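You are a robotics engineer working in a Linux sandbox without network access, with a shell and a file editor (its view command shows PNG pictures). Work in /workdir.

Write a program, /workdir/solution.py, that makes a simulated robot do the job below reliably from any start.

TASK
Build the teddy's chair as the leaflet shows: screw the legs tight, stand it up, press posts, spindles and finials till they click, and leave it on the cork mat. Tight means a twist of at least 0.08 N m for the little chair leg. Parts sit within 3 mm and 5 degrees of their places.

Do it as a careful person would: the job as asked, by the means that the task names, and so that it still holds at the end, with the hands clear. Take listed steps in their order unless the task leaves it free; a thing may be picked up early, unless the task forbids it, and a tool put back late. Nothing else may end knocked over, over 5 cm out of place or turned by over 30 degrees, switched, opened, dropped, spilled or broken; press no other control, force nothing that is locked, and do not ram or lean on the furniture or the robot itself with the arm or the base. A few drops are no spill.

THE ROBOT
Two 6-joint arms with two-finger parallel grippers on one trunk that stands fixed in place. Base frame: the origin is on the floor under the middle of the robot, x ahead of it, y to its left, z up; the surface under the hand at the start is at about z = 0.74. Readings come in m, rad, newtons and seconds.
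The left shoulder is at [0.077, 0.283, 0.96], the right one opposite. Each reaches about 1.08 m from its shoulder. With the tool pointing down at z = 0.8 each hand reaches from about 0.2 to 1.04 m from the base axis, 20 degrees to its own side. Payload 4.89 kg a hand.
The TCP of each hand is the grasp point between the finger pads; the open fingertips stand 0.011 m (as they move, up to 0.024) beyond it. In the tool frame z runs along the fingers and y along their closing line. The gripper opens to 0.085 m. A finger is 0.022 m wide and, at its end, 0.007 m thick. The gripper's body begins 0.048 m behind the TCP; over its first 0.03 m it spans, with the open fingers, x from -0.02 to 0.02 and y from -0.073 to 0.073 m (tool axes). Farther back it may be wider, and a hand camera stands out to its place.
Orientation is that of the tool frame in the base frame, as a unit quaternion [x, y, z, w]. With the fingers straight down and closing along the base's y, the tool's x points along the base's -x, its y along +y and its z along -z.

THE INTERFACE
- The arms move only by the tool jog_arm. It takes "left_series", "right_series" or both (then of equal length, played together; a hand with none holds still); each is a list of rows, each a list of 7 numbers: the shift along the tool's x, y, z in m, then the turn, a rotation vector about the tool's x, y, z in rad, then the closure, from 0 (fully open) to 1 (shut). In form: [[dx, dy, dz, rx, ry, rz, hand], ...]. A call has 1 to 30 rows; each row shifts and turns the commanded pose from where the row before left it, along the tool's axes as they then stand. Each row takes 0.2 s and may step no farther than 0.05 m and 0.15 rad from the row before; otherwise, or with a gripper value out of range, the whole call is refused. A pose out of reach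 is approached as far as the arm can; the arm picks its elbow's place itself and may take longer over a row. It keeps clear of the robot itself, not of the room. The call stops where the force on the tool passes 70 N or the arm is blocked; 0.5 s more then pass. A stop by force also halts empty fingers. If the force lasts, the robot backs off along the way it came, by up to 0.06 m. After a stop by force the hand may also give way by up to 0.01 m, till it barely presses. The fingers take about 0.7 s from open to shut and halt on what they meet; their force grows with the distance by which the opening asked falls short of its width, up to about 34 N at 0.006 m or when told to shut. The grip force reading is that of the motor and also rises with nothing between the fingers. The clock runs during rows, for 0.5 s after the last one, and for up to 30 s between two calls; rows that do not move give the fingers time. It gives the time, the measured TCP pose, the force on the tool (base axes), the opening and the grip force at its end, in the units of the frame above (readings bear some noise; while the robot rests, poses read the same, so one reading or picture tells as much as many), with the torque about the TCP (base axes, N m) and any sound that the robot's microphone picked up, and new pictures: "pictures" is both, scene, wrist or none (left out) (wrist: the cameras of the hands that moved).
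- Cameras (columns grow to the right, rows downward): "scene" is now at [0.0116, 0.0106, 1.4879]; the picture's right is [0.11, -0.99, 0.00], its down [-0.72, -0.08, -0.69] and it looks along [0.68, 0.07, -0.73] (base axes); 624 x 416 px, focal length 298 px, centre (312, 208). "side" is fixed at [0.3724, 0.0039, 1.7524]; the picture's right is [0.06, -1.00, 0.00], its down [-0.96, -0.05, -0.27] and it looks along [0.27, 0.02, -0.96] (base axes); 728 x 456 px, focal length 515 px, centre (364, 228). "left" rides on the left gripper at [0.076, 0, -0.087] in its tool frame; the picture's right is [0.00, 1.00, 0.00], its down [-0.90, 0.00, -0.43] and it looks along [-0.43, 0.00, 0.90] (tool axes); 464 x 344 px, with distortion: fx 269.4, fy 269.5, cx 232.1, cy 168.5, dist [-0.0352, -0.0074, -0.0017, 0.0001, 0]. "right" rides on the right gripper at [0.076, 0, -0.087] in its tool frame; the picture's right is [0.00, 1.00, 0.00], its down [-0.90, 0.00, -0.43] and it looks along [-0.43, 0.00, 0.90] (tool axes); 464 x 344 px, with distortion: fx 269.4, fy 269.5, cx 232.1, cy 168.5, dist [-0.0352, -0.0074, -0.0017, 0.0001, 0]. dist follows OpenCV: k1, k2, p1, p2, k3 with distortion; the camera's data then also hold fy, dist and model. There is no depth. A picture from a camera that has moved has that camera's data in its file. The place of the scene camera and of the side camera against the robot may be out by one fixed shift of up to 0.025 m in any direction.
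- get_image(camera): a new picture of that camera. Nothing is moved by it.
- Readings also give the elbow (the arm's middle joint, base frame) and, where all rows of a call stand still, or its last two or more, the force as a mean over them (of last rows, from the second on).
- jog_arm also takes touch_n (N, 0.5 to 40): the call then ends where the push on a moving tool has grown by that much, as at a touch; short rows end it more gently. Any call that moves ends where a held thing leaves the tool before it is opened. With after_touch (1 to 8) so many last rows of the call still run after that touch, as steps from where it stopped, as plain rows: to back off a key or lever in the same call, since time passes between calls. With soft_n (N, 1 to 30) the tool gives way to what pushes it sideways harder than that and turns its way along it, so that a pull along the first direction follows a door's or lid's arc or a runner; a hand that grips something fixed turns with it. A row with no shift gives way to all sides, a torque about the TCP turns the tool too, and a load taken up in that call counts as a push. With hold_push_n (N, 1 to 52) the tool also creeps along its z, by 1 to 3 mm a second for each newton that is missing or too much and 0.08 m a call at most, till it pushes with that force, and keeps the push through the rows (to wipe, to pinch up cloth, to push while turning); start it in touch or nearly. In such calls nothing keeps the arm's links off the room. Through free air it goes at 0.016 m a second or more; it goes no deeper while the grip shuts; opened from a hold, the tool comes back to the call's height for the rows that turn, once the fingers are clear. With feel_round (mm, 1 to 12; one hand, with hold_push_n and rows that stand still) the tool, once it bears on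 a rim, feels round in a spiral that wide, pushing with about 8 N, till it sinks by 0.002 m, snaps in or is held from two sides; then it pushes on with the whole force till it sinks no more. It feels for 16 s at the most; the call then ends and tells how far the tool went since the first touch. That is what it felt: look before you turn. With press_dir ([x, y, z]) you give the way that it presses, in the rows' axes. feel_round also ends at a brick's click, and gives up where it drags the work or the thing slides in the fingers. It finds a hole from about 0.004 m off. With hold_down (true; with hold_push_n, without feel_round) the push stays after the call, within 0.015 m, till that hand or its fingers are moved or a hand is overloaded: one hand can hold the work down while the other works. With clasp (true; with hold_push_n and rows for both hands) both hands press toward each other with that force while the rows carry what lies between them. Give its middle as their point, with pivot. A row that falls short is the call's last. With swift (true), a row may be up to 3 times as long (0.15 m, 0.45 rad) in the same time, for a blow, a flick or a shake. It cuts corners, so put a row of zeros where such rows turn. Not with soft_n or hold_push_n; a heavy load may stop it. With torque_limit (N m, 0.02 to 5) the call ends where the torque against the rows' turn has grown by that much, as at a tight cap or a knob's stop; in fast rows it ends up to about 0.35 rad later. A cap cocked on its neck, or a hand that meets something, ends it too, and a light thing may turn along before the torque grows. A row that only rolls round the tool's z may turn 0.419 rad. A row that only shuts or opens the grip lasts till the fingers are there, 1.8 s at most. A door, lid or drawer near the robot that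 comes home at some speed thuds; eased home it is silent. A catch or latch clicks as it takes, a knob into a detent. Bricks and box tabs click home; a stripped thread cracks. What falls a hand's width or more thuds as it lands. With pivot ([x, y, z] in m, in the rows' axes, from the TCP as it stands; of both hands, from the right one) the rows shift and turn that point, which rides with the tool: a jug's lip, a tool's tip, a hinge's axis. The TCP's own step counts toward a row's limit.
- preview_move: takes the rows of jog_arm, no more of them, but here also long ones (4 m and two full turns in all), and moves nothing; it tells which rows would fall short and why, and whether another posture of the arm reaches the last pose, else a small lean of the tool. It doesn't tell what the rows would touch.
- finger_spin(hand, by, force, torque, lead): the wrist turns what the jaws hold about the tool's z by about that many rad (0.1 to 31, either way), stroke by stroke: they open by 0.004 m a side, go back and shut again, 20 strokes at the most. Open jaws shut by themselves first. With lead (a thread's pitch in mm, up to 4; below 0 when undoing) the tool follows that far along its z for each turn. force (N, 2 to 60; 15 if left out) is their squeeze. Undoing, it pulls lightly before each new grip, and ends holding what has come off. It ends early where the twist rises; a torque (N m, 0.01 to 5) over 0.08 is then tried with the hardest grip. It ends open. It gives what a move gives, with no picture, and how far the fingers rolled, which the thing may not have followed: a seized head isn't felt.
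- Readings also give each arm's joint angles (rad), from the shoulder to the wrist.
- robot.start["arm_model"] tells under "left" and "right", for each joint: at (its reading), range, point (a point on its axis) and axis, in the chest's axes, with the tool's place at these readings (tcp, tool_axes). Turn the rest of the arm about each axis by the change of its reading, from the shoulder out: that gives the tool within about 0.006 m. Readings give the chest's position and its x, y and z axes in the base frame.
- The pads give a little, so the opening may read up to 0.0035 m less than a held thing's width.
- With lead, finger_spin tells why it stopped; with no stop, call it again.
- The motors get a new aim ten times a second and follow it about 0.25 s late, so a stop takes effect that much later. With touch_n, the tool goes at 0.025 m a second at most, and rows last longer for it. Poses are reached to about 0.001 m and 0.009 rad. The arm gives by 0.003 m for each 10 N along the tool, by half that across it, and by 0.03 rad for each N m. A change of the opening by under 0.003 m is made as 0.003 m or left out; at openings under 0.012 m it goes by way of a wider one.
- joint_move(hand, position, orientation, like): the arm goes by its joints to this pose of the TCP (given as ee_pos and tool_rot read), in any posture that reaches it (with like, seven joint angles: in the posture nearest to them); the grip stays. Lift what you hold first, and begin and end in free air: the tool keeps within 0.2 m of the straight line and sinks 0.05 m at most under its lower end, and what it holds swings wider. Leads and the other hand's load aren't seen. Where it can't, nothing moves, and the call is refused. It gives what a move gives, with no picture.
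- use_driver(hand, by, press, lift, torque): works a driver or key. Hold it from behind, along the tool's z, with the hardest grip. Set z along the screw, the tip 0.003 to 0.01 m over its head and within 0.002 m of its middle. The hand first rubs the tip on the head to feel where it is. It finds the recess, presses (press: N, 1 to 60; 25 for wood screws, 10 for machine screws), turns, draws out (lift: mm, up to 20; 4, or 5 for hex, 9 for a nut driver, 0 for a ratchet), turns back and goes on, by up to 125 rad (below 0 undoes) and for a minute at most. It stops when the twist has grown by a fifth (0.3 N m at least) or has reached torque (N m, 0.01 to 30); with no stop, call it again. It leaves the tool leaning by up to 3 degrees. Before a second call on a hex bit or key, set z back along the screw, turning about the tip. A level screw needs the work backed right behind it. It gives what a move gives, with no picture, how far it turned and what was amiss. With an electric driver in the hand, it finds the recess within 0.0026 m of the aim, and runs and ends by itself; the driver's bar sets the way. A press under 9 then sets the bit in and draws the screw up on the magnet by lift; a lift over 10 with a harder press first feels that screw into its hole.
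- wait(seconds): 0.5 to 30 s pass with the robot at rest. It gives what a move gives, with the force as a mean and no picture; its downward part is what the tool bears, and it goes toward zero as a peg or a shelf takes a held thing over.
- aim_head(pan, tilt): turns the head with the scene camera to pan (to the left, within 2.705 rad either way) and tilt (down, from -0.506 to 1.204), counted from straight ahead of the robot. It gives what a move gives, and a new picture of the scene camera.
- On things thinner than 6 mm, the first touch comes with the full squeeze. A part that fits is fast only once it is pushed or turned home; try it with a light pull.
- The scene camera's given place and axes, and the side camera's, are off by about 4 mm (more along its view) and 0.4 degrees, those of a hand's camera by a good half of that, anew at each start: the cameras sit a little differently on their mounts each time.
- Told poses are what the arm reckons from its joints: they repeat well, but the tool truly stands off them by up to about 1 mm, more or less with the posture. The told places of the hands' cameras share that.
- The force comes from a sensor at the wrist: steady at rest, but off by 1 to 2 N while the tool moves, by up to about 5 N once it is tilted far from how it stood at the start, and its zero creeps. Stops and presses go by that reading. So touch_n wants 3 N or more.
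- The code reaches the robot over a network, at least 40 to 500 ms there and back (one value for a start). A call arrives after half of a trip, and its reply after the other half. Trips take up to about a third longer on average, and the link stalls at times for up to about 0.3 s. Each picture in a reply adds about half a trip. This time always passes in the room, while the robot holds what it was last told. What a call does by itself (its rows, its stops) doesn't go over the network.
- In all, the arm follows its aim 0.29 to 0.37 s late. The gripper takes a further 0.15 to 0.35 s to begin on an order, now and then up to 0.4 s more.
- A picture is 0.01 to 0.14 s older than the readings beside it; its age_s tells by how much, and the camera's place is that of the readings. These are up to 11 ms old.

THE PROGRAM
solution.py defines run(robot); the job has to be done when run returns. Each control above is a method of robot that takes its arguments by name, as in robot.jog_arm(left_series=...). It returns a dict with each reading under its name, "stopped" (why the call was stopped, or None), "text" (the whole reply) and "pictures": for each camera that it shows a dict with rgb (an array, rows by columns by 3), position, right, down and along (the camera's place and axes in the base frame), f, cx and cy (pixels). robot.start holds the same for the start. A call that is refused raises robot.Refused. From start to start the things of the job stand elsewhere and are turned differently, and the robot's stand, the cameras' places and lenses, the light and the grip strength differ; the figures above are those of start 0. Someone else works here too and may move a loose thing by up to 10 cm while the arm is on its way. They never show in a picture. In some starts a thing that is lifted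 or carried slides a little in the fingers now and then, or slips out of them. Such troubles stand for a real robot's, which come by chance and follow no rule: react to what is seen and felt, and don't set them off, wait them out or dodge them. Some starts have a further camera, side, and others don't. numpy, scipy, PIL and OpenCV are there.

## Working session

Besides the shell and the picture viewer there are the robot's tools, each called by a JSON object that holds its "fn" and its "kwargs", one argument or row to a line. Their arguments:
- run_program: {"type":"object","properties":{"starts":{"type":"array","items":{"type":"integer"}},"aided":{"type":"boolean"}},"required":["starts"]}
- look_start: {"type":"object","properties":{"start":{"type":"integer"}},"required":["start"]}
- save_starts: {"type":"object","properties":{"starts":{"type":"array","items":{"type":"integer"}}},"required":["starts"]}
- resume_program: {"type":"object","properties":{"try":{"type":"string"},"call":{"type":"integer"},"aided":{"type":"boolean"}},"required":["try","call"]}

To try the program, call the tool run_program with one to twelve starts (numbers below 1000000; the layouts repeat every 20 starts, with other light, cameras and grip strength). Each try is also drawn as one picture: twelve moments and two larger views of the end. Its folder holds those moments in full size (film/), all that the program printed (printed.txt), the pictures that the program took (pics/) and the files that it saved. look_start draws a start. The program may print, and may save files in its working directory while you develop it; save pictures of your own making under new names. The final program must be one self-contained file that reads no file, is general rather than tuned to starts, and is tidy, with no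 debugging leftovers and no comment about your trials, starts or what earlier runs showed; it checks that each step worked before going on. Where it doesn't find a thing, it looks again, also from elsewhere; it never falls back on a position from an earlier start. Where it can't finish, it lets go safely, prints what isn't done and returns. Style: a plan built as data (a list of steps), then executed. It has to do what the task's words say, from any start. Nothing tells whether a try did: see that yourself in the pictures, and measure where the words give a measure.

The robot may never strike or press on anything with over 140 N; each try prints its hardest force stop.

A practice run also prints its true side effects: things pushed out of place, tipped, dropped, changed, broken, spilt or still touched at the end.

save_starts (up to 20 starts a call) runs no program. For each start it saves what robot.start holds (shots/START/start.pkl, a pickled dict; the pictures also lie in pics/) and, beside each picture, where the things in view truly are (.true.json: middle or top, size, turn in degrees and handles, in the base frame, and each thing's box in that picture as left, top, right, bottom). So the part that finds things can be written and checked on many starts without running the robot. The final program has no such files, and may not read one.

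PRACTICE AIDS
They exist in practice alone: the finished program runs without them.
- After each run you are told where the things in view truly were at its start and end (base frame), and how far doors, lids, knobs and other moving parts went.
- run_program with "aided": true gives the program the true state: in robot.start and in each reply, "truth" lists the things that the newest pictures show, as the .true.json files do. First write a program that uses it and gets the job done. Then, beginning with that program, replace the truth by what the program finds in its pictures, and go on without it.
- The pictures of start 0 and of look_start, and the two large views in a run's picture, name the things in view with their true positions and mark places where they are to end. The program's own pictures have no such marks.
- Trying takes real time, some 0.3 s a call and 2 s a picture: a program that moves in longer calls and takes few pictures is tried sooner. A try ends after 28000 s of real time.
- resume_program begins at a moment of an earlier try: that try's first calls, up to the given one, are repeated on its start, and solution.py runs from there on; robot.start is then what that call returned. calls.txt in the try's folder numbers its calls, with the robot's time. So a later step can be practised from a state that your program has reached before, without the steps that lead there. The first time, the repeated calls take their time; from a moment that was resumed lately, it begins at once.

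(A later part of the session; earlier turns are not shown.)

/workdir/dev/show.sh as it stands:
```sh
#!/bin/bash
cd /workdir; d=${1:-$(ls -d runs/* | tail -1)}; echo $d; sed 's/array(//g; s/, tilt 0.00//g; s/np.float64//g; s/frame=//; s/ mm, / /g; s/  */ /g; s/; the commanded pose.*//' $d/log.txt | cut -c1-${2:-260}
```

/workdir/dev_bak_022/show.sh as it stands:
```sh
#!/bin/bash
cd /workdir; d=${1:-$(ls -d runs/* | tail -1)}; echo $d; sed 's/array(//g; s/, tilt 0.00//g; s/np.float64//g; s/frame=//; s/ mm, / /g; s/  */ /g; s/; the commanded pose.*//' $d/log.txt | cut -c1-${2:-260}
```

View /workdir/tmp/o.png

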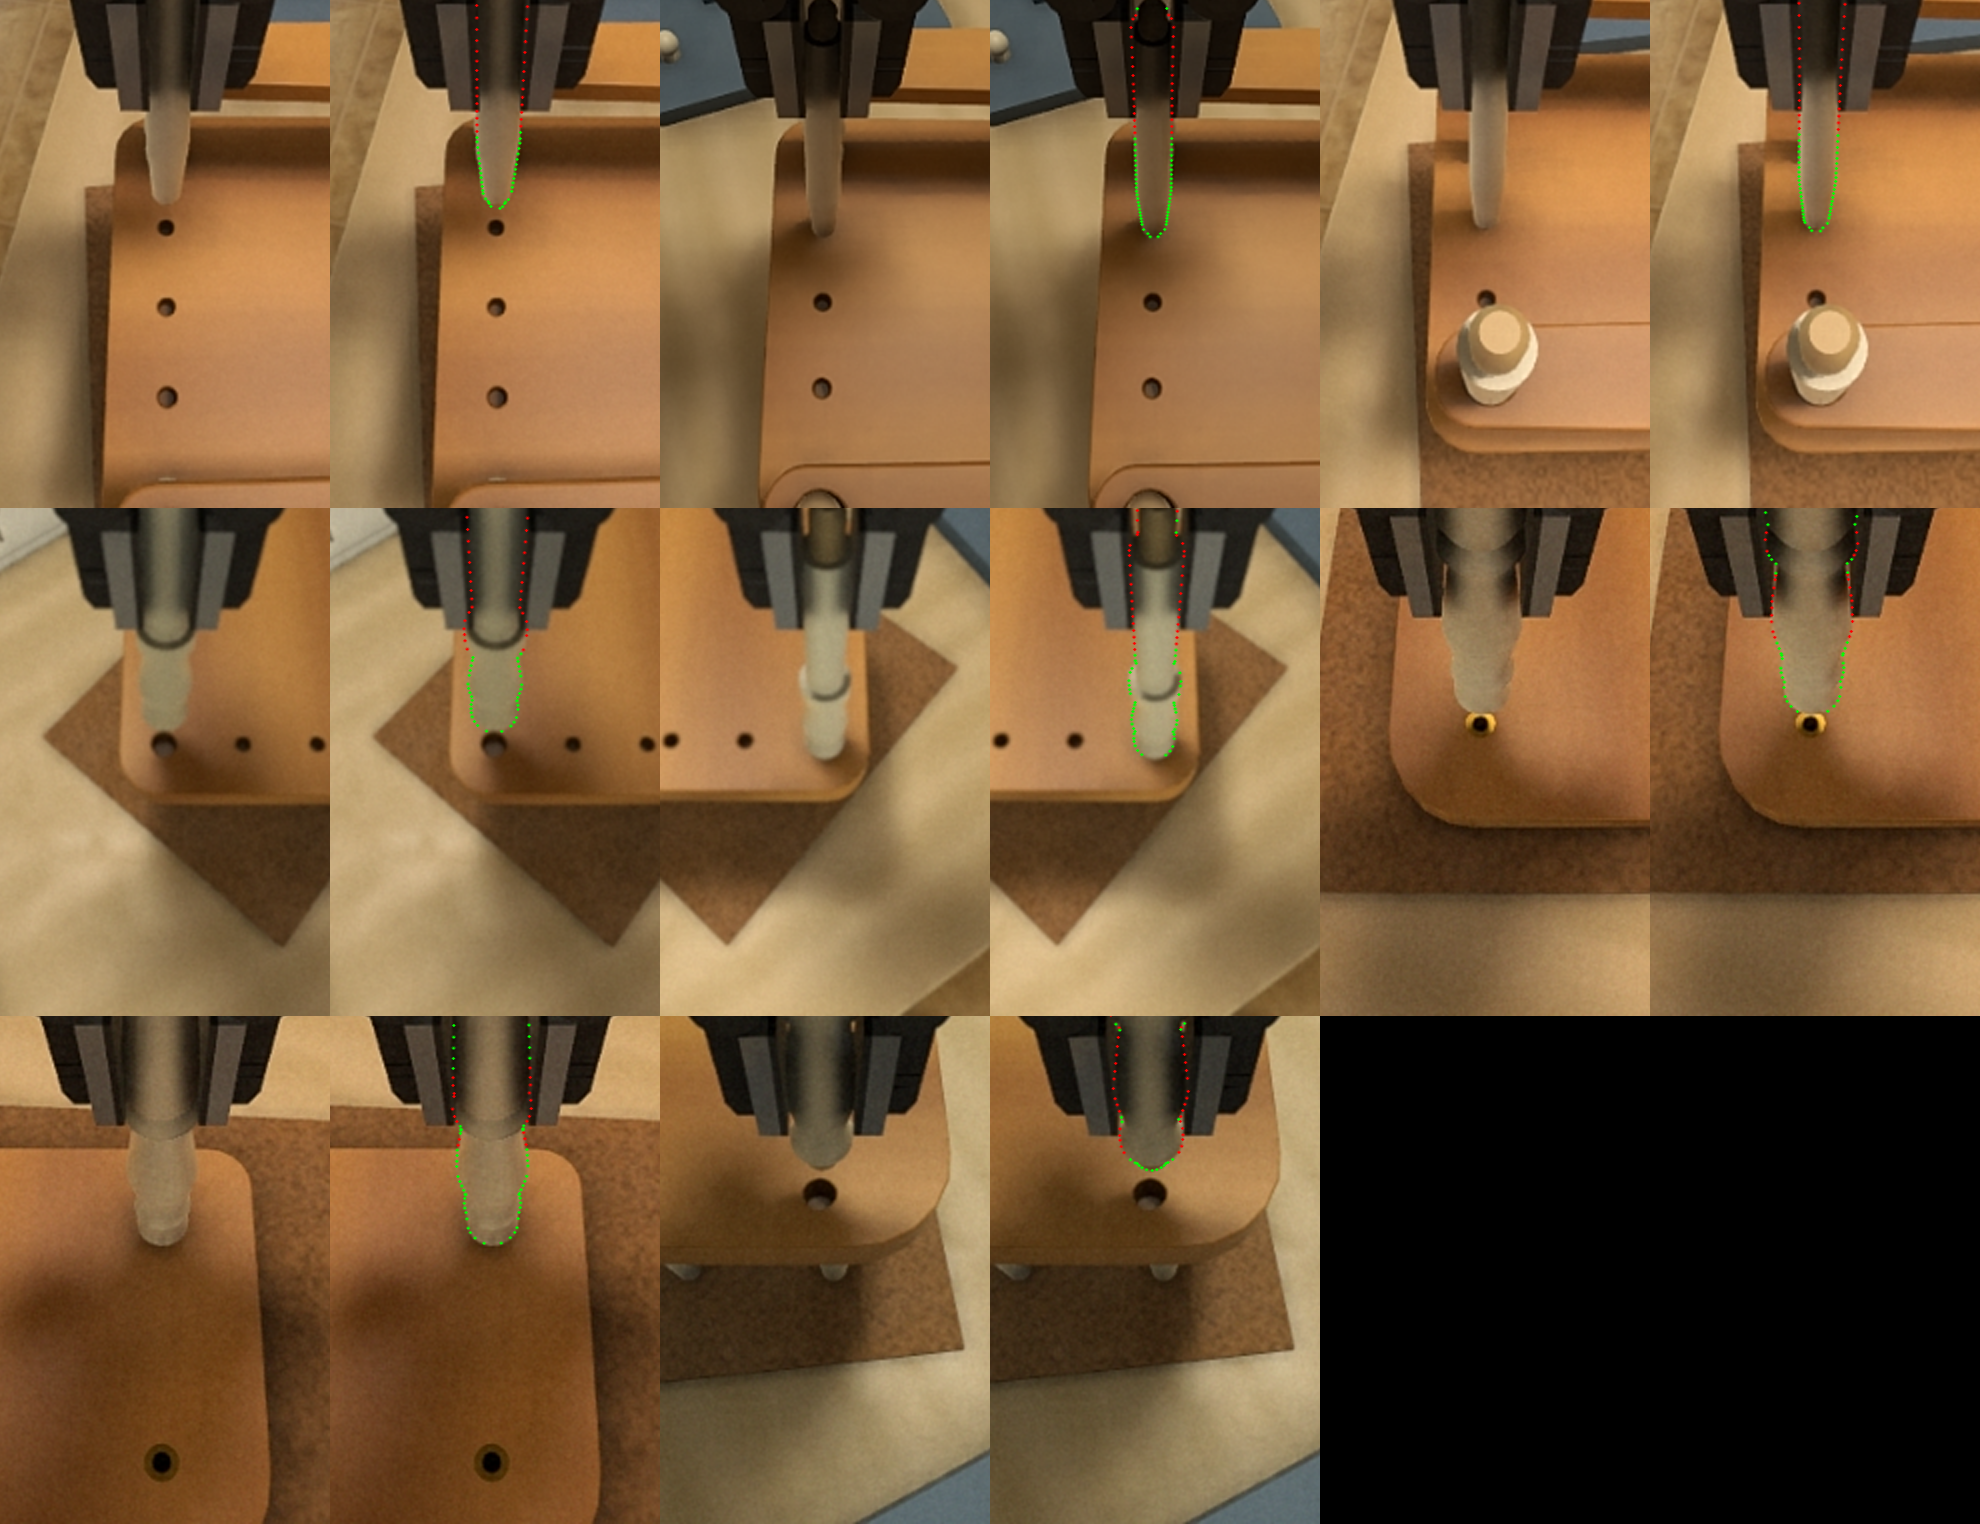

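```bash
cd /workdir && for d in runs/019_* runs/022_*; do echo -n "$(basename $d): "; awk '/STEP 10 /{p=1} /STEP 11 /{p=0} p' $d/log.txt | grep -o "TRUE .*\| down .*" | sed "s/('mat'[^)]*)//; s/TRUE//; s/'seat', //; s/[][(),]//g; s/  */ /g" | tr '\n' '|' | cut -c1-230; echo; done
```

```text
019_start10:  742 -42 782 89.0 179| 747 -29 869 -111.0 178| 746 -29 871 -111.0 179| 747 -28 930 72.0 0| down -0.15 -0.39 0.5 | 747 -29 879 72.0 0|

019_start11:  675 -4 781 63.0 179| 660 -10 869 -109.0 178| 660 -10 870 -109.0 179| 662 -5 931 69.0 0| down -0.7 -0.3 0.6| 661 -6 878 69.0 0|

019_start12:  644 28 782 74.0 179| 644 24 869 -104.0 178| 644 25 870 -104.0 179| 645 30 931 74.0 0| down -0.25 0.71 0.1 | 645 30 878 74.0 0|

019_start13:  734 33 753 80.0 180 'armrest' 792 262 773 -102.0 0 'armrest' 722 367 773 -12.0 0 'rail' 630 -355 777 -90.0 0 'leg' 784 73 820 -86.0 180 'leg' 685 -8 820 -83.0 180 'leg' 701 87 820 -85.0 180 'leg' 768 -22 820 -83.0 180 'post' 810 

019_start14:  646 -25 782 103.0 180| 645 -26 870 -86.0 179| 644 -26 871 -86.0 179| 644 -25 930 96.0 0| down -0.01 0.04 0.5 | 645 -25 878 96.0 0|

019_start15:  650 38 753 80.0 180 'armrest' 690 224 773 -99.0 0 'armrest' 615 325 773 -9.0 0 'rail' 580 -355 777 -90.0 0 'leg' 700 78 820 -84.0 180 'leg' 601 -3 820 -90.0 180 'leg' 617 92 820 -92.0 180 'leg' 684 -17 820 -96.0 180 'post' 760 -2

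019_start16:  664 -55 753 76.0 180 'armrest' 728 207 773 -100.0 0 'armrest' 655 310 773 -10.0 0 'rail' 580 -405 777 -90.0 0 'leg' 716 -18 820 -92.0 180 'leg' 612 -91 820 -89.0 180 'leg' 634 2 820 -94.0 180 'leg' 694 -111 820 -86.0 180 'post' 7

019_start5:  768 39 782 63.0 179| 733 6 869 -114.0 178| 733 7 870 -114.0 179| 737 12 932 74.0 1| down 0.6 -0.05 0.2 | 738 11 879 74.0 0|

019_start6:  666 -37 753 73.0 180 'armrest' 739 224 773 -92.0 0 'armrest' 653 316 773 -2.0 0 'rail' 580 -355 777 -90.0 0 'leg' 720 -3 820 -103.0 180 'leg' 612 -70 820 -96.0 180 'leg' 640 22 820 -102.0 180 'leg' 692 -95 820 -95.0 180 'post' 76

019_start7:  759 -8 781 73.0 178| 756 -17 869 -118.0 177 'armrest' 802 271 773 -94.0 0 'armrest' 718 365 773 -4.0 0 'rail' 680 -305 777 -90.0 0 'leg' 696 -36 937 62.0 177 'leg' 815 8 935 70.0 177 'leg' 770 -76 939 62.0 177 'leg' 741 48 933 68

019_start8: 
019_start9:  708 -92 781 106.0 178| 709 -69 869 -105.0 176| 707 -70 871 -106.0 179| 706 -71 931 76.0 0| down -0.53 -0.16 0.4 | 706 -72 878 76.0 0|

022_start0:  716 117 753 55.0 180 'armrest' 729 320 773 -90.0 0 'armrest' 640 408 773 0.0 0 'rail' 580 -255 777 -90.0 0 'leg' 778 133 820 -108.0 180 'leg' 654 102 820 -125.0 180 'leg' 708 181 820 -114.0 180 'leg' 723 54 820 -121.0 180 'post' 

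022_start1: 
022_start11:  658 -10 782 66.0 179| 662 -6 869 -110.0 178| 662 -6 871 -110.0 179| 661 -8 930 70.0 0| down -0.39 -0.09 1.32| 661 -9 879 70.0 0|

022_start14:  664 -30 783 64.0 180| 644 -26 871 -90.0 180| 644 -26 870 -90.0 180| 643 -25 930 100.0 0| down -0.1 -0.44 0.62| 644 -25 878 100.0 0|

022_start15: 
022_start16: 
022_start17:  661 -67 782 119.0 179| 658 -76 869 -84.0 179| 657 -77 872 -84.0 180| 658 -78 931 94.0 0| down -0.47 0.47 0.19| 658 -77 879 94.0 0|

022_start18:  766 -54 782 53.0 179| 757 -30 871 -126.0 178| 757 -30 871 -126.0 179| 754 -34 931 66.0 0| down -0.28 0.33 0.6 | 754 -33 879 67.0 0|

022_start6: 
022_start7:  758 -11 782 73.0 179| 758 -23 869 -115.0 178| 757 -23 870 -115.0 179| 755 -28 930 65.0 0| down -0.03 -0.32 0.49| 755 -29 878 65.0 0|

022_start8:  734 -84 782 116.0 179| 734 -65 869 -127.0 178| 733 -66 871 -128.0 179| 730 -70 931 58.0 0| down 0.44 -0.16 0.3 | 731 -71 878 58.0 0|

022_start9: 
```

```bash
cd /workdir && ls runs/022_start0/v01*.pkl | head -30 | tr '\n' ' '; bash dev/show.sh runs/022_start0 200 | sed -n '/INJECT 1 /,/STEP 8/p' | grep -v "TRUE " | head -50
```

```text
runs/022_start0/v0101.pkl runs/022_start0/v0103.pkl runs/022_start0/v0106.pkl runs/022_start0/v0108.pkl runs/022_start0/v0110.pkl runs/022_start0/v0112.pkl runs/022_start0/v0114.pkl runs/022_start0/v0116.pkl runs/022_start0/v0119.pkl runs/022_start0/v0121.pkl runs/022_start0/v0125.pkl runs/022_start0/v0134.pkl runs/022_start0/v0138.pkl runs/022_start0/v0147.pkl runs/022_start0/v0151.pkl runs/022_start0/v0161.pkl runs/022_start0/v0165.pkl runs/022_start0/v0176.pkl runs/022_start0/v0178.pkl runs/022_start0/v0187.pkl #85 t=178.7 INJECT 1 0.5833166345081421 9
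#86 t=182.0 TEXT heard: thud
screw in part 2 (leg): DEV drop
#87 t=183.6 TROUBLE
 TRUELOST 1 {'name': 'little chair leg', 'centre': [0.909, -0.002, 0.751], 'size': [0.021, 0.021, 0.134], 'yaw': -7.0, 'tilt': 89, 'foot_top_z': [0.738, 0.764]}
#125 t=254.7 freely [(0.9, 0.44), (1.43, 0.8)]
#125 t=254.7 closely right Fit([918.9 55.2 748.6] yaw 81.70, tilt 89.73, share=0.7957446808510639, shares=[0.8]))
 TRUEPART [([-1.52, 0.22, 2.16]), -7.0, 89)] mine [910.52 -2.22 748.84] [-0.14 -0.99 0. ] 90
#125 t=254.7 grasp 12.6 right [ 2.71 18.59 48.8 ] [-0.13 -0.86 -0.5 ] [-0. -0. 0.] (-113.14563156244718, 0.034564540162919655)
screw in part 2 (leg): something is in the way of a leg
#127 t=266.7 TROUBLE
#138 t=287.2 freely [(1.41, 0.77), (1.04, 0.46)]
#138 t=287.2 closely right Fit([918.3 55. 749.2] yaw 82.93, tilt 90.13, share=0.7668161434977578, shares=[0.77]))
 TRUEPART [([-1.31, 0.43, 1.94]), -7.0, 89)] mine [910.31 -2.43 749.06] [-0.14 -0.99 -0. ] 90
#138 t=287.2 grasp 12.6 right [ 2.6 18.6 48.8] [-0.12 -0.86 -0.5 ] [-0. -0. -0.] (-112.70955346387626, 0.03502680051497986)
screw in part 2 (leg): something is in the way of a leg
#140 t=301.1 TROUBLE
#151 t=321.5 freely [(1.41, 0.79), (0.95, 0.42)]
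#151 t=321.5 closely right Fit([917.7 55.1 749.8] yaw 86.38, tilt 90.54, share=0.7892376681614349, shares=[0.79]))
 TRUEPART [([-1.2 , 0.38, 1.78]), -7.0, 89)] mine [910.2 -2.38 749.22] [-0.13 -0.99 -0.01] 91
#151 t=321.5 grasp 12.6 right [ 2.44 18.63 48.8 ] [-0.11 -0.86 -0.5 ] [-0. -0. -0.] (-112.12045701594987, 0.03506942870379148)
screw in part 2 (leg): something is in the way of a leg
#154 t=336.1 TROUBLE
#165 t=356.5 freely [(1.38, 0.77), (1.03, 0.44)]
#165 t=356.5 closely right Fit([918.2 55.1 749.3] yaw 82.10, tilt 90.01, share=0.7678571428571429, shares=[0.77]))
 TRUEPART [([-1.12, 0.39, 1.76]), -7.0, 89)] mine [910.12 -2.39 749.24] [-0.14 -0.99 -0. ] 90
#165 t=356.5 grasp 12.6 right [ 2.61 18.6 48.8 ] [-0.12 -0.86 -0.5 ] [-0. -0. -0.] (-112.77270073911946, 0.035047853130618756)
#170 t=374.1 grip 0.0211 [-0.4 -0.02 3.87]
#178 t=390.7 examined 0.81 [ 2.41 -0.44 -0.74] 1.2223064440730869
 TRUEPART [([0.36, 0.22, 0.51]), -178.0, 149)] mine [680.64 342.78 996.49] [0.01 0.51 0.86] 31
#182 t=400.1 taken 0.0205 [-2.3 -1.6 0.9] [ 1.3 1.4 -1.4]
#187 t=412.0 seat 0.92 [719.5 102.6 762. ] yaw -18.93 [0.91 0.11 0. ]
#187 t=412.0 collar 0.7 [-0.04 -0.2 0. ]
 TRUEHELD [([ 0.47, -0.16, -0.38]), 180)] seat [([ 0.54, 0.37, -9. ]), -0.1, 180)]
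#190 t=417.2 touch True [ 0.09 -0.05 3.42]
#191 t=419.5 turned 2.79 [0.39 0.01 6.5 ] [0.04 0.12 0.02] None
#196 t=430.8 turned 8.39 [ 0.49 -0.19 2.9 ] [-0.05 -0.13 0.02] None
#202 t=443.1 turned 13.99 [ 0.19 -0.39 1.2 ] [-0.02 0. 0.02] None
#210 t=457.3 turned 19.59 [ 0.39 -0.19 0.8 ] [-0.05 0. 0.03] None
#217 t=470.9 turned 25.15 [ 0.19 -0.09 -0.4 ] [-0.02 0.02 -0.14] stopped in row 14 (left hand): the torque grew by the amount asked
#219 t=473.7 STEP 8 screw in part 3 (leg)
```

```bash
cd /workdir && cat dev/views.py; python3 dev/views.py tmp/o.png 1.5 2 022_start0 121 125 134 138; for d in runs/019_start{13,15,16,6,7} runs/022_start0; do echo -n "$(basename $d): "; awk '/STEP 10 /{p=1} /STEP 11 /{p=0} p' $d/log.txt | grep -o "'seat', \[[^)]*\| down .*" | sed "s/'seat', //; s/[][(),]//g; s/  */ /g" | tr '\n' '|' | cut -c1-230; echo; done
```

```text
import sys,pickle,glob,cv2,numpy as np
# views.py out scale cols run n1 n2 ...
out,sc,cols,run=sys.argv[1],float(sys.argv[2]),int(sys.argv[3]),sys.argv[4]
sys.path.insert(0,'dev'); from vis import sheet
ims=[]
for n in sys.argv[5:]:
    d=pickle.load(open(glob.glob(f'runs/{run}/v{int(n):04d}.pkl')[0],'rb'))
    im=cv2.resize(np.ascontiguousarray(d['picture']['rgb'][::-1,::-1,::-1]),None,fx=sc,fy=sc,interpolation=cv2.INTER_CUBIC)
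    cv2.putText(im,f"{n} {d['side']} w={d['opening']}",(5,im.shape[0]-8),0,0.5,(0,255,255),1); ims.append(im)
sheet(out,ims,cols)
019_start13: 734 33 753 80.0 180|732 33 783 80.0 179|745 17 869 -86.0 179|744 17 871 -86.0 180|744 17 931 95.0 1| down -0.32 0.03 0.1 |744 17 878 95.0 0|

019_start15: 650 38 753 80.0 180|650 39 782 80.0 179|656 -13 870 -84.0 179|656 -12 871 -84.0 179|655 -4 931 94.0 0| down -0. -0.62 -0.2 |655 -4 878 94.0 0|

019_start16: 664 -55 753 76.0 180|664 -55 753 76.0 180|664 -55 753 76.0 180|664 -55 753 76.0 180|664 -55 753 76.0 180|

019_start6: 666 -37 753 73.0 180|666 -37 753 73.0 180|666 -37 753 73.0 180|666 -37 753 73.0 180|666 -37 753 73.0 180|

019_start7: 759 -8 781 73.0 178|756 -17 869 -118.0 177|756 -17 869 -118.0 177|750 -25 753 -123.0 180|750 -25 753 -123.0 180|750 -25 753 -123.0 180|

022_start0: 716 117 753 55.0 180|715 117 782 56.0 179|685 78 869 -110.0 179|685 78 870 -111.0 179|683 74 931 70.0 0| down 0.14 0.7 0.54|683 76 878 70.0 0|
```

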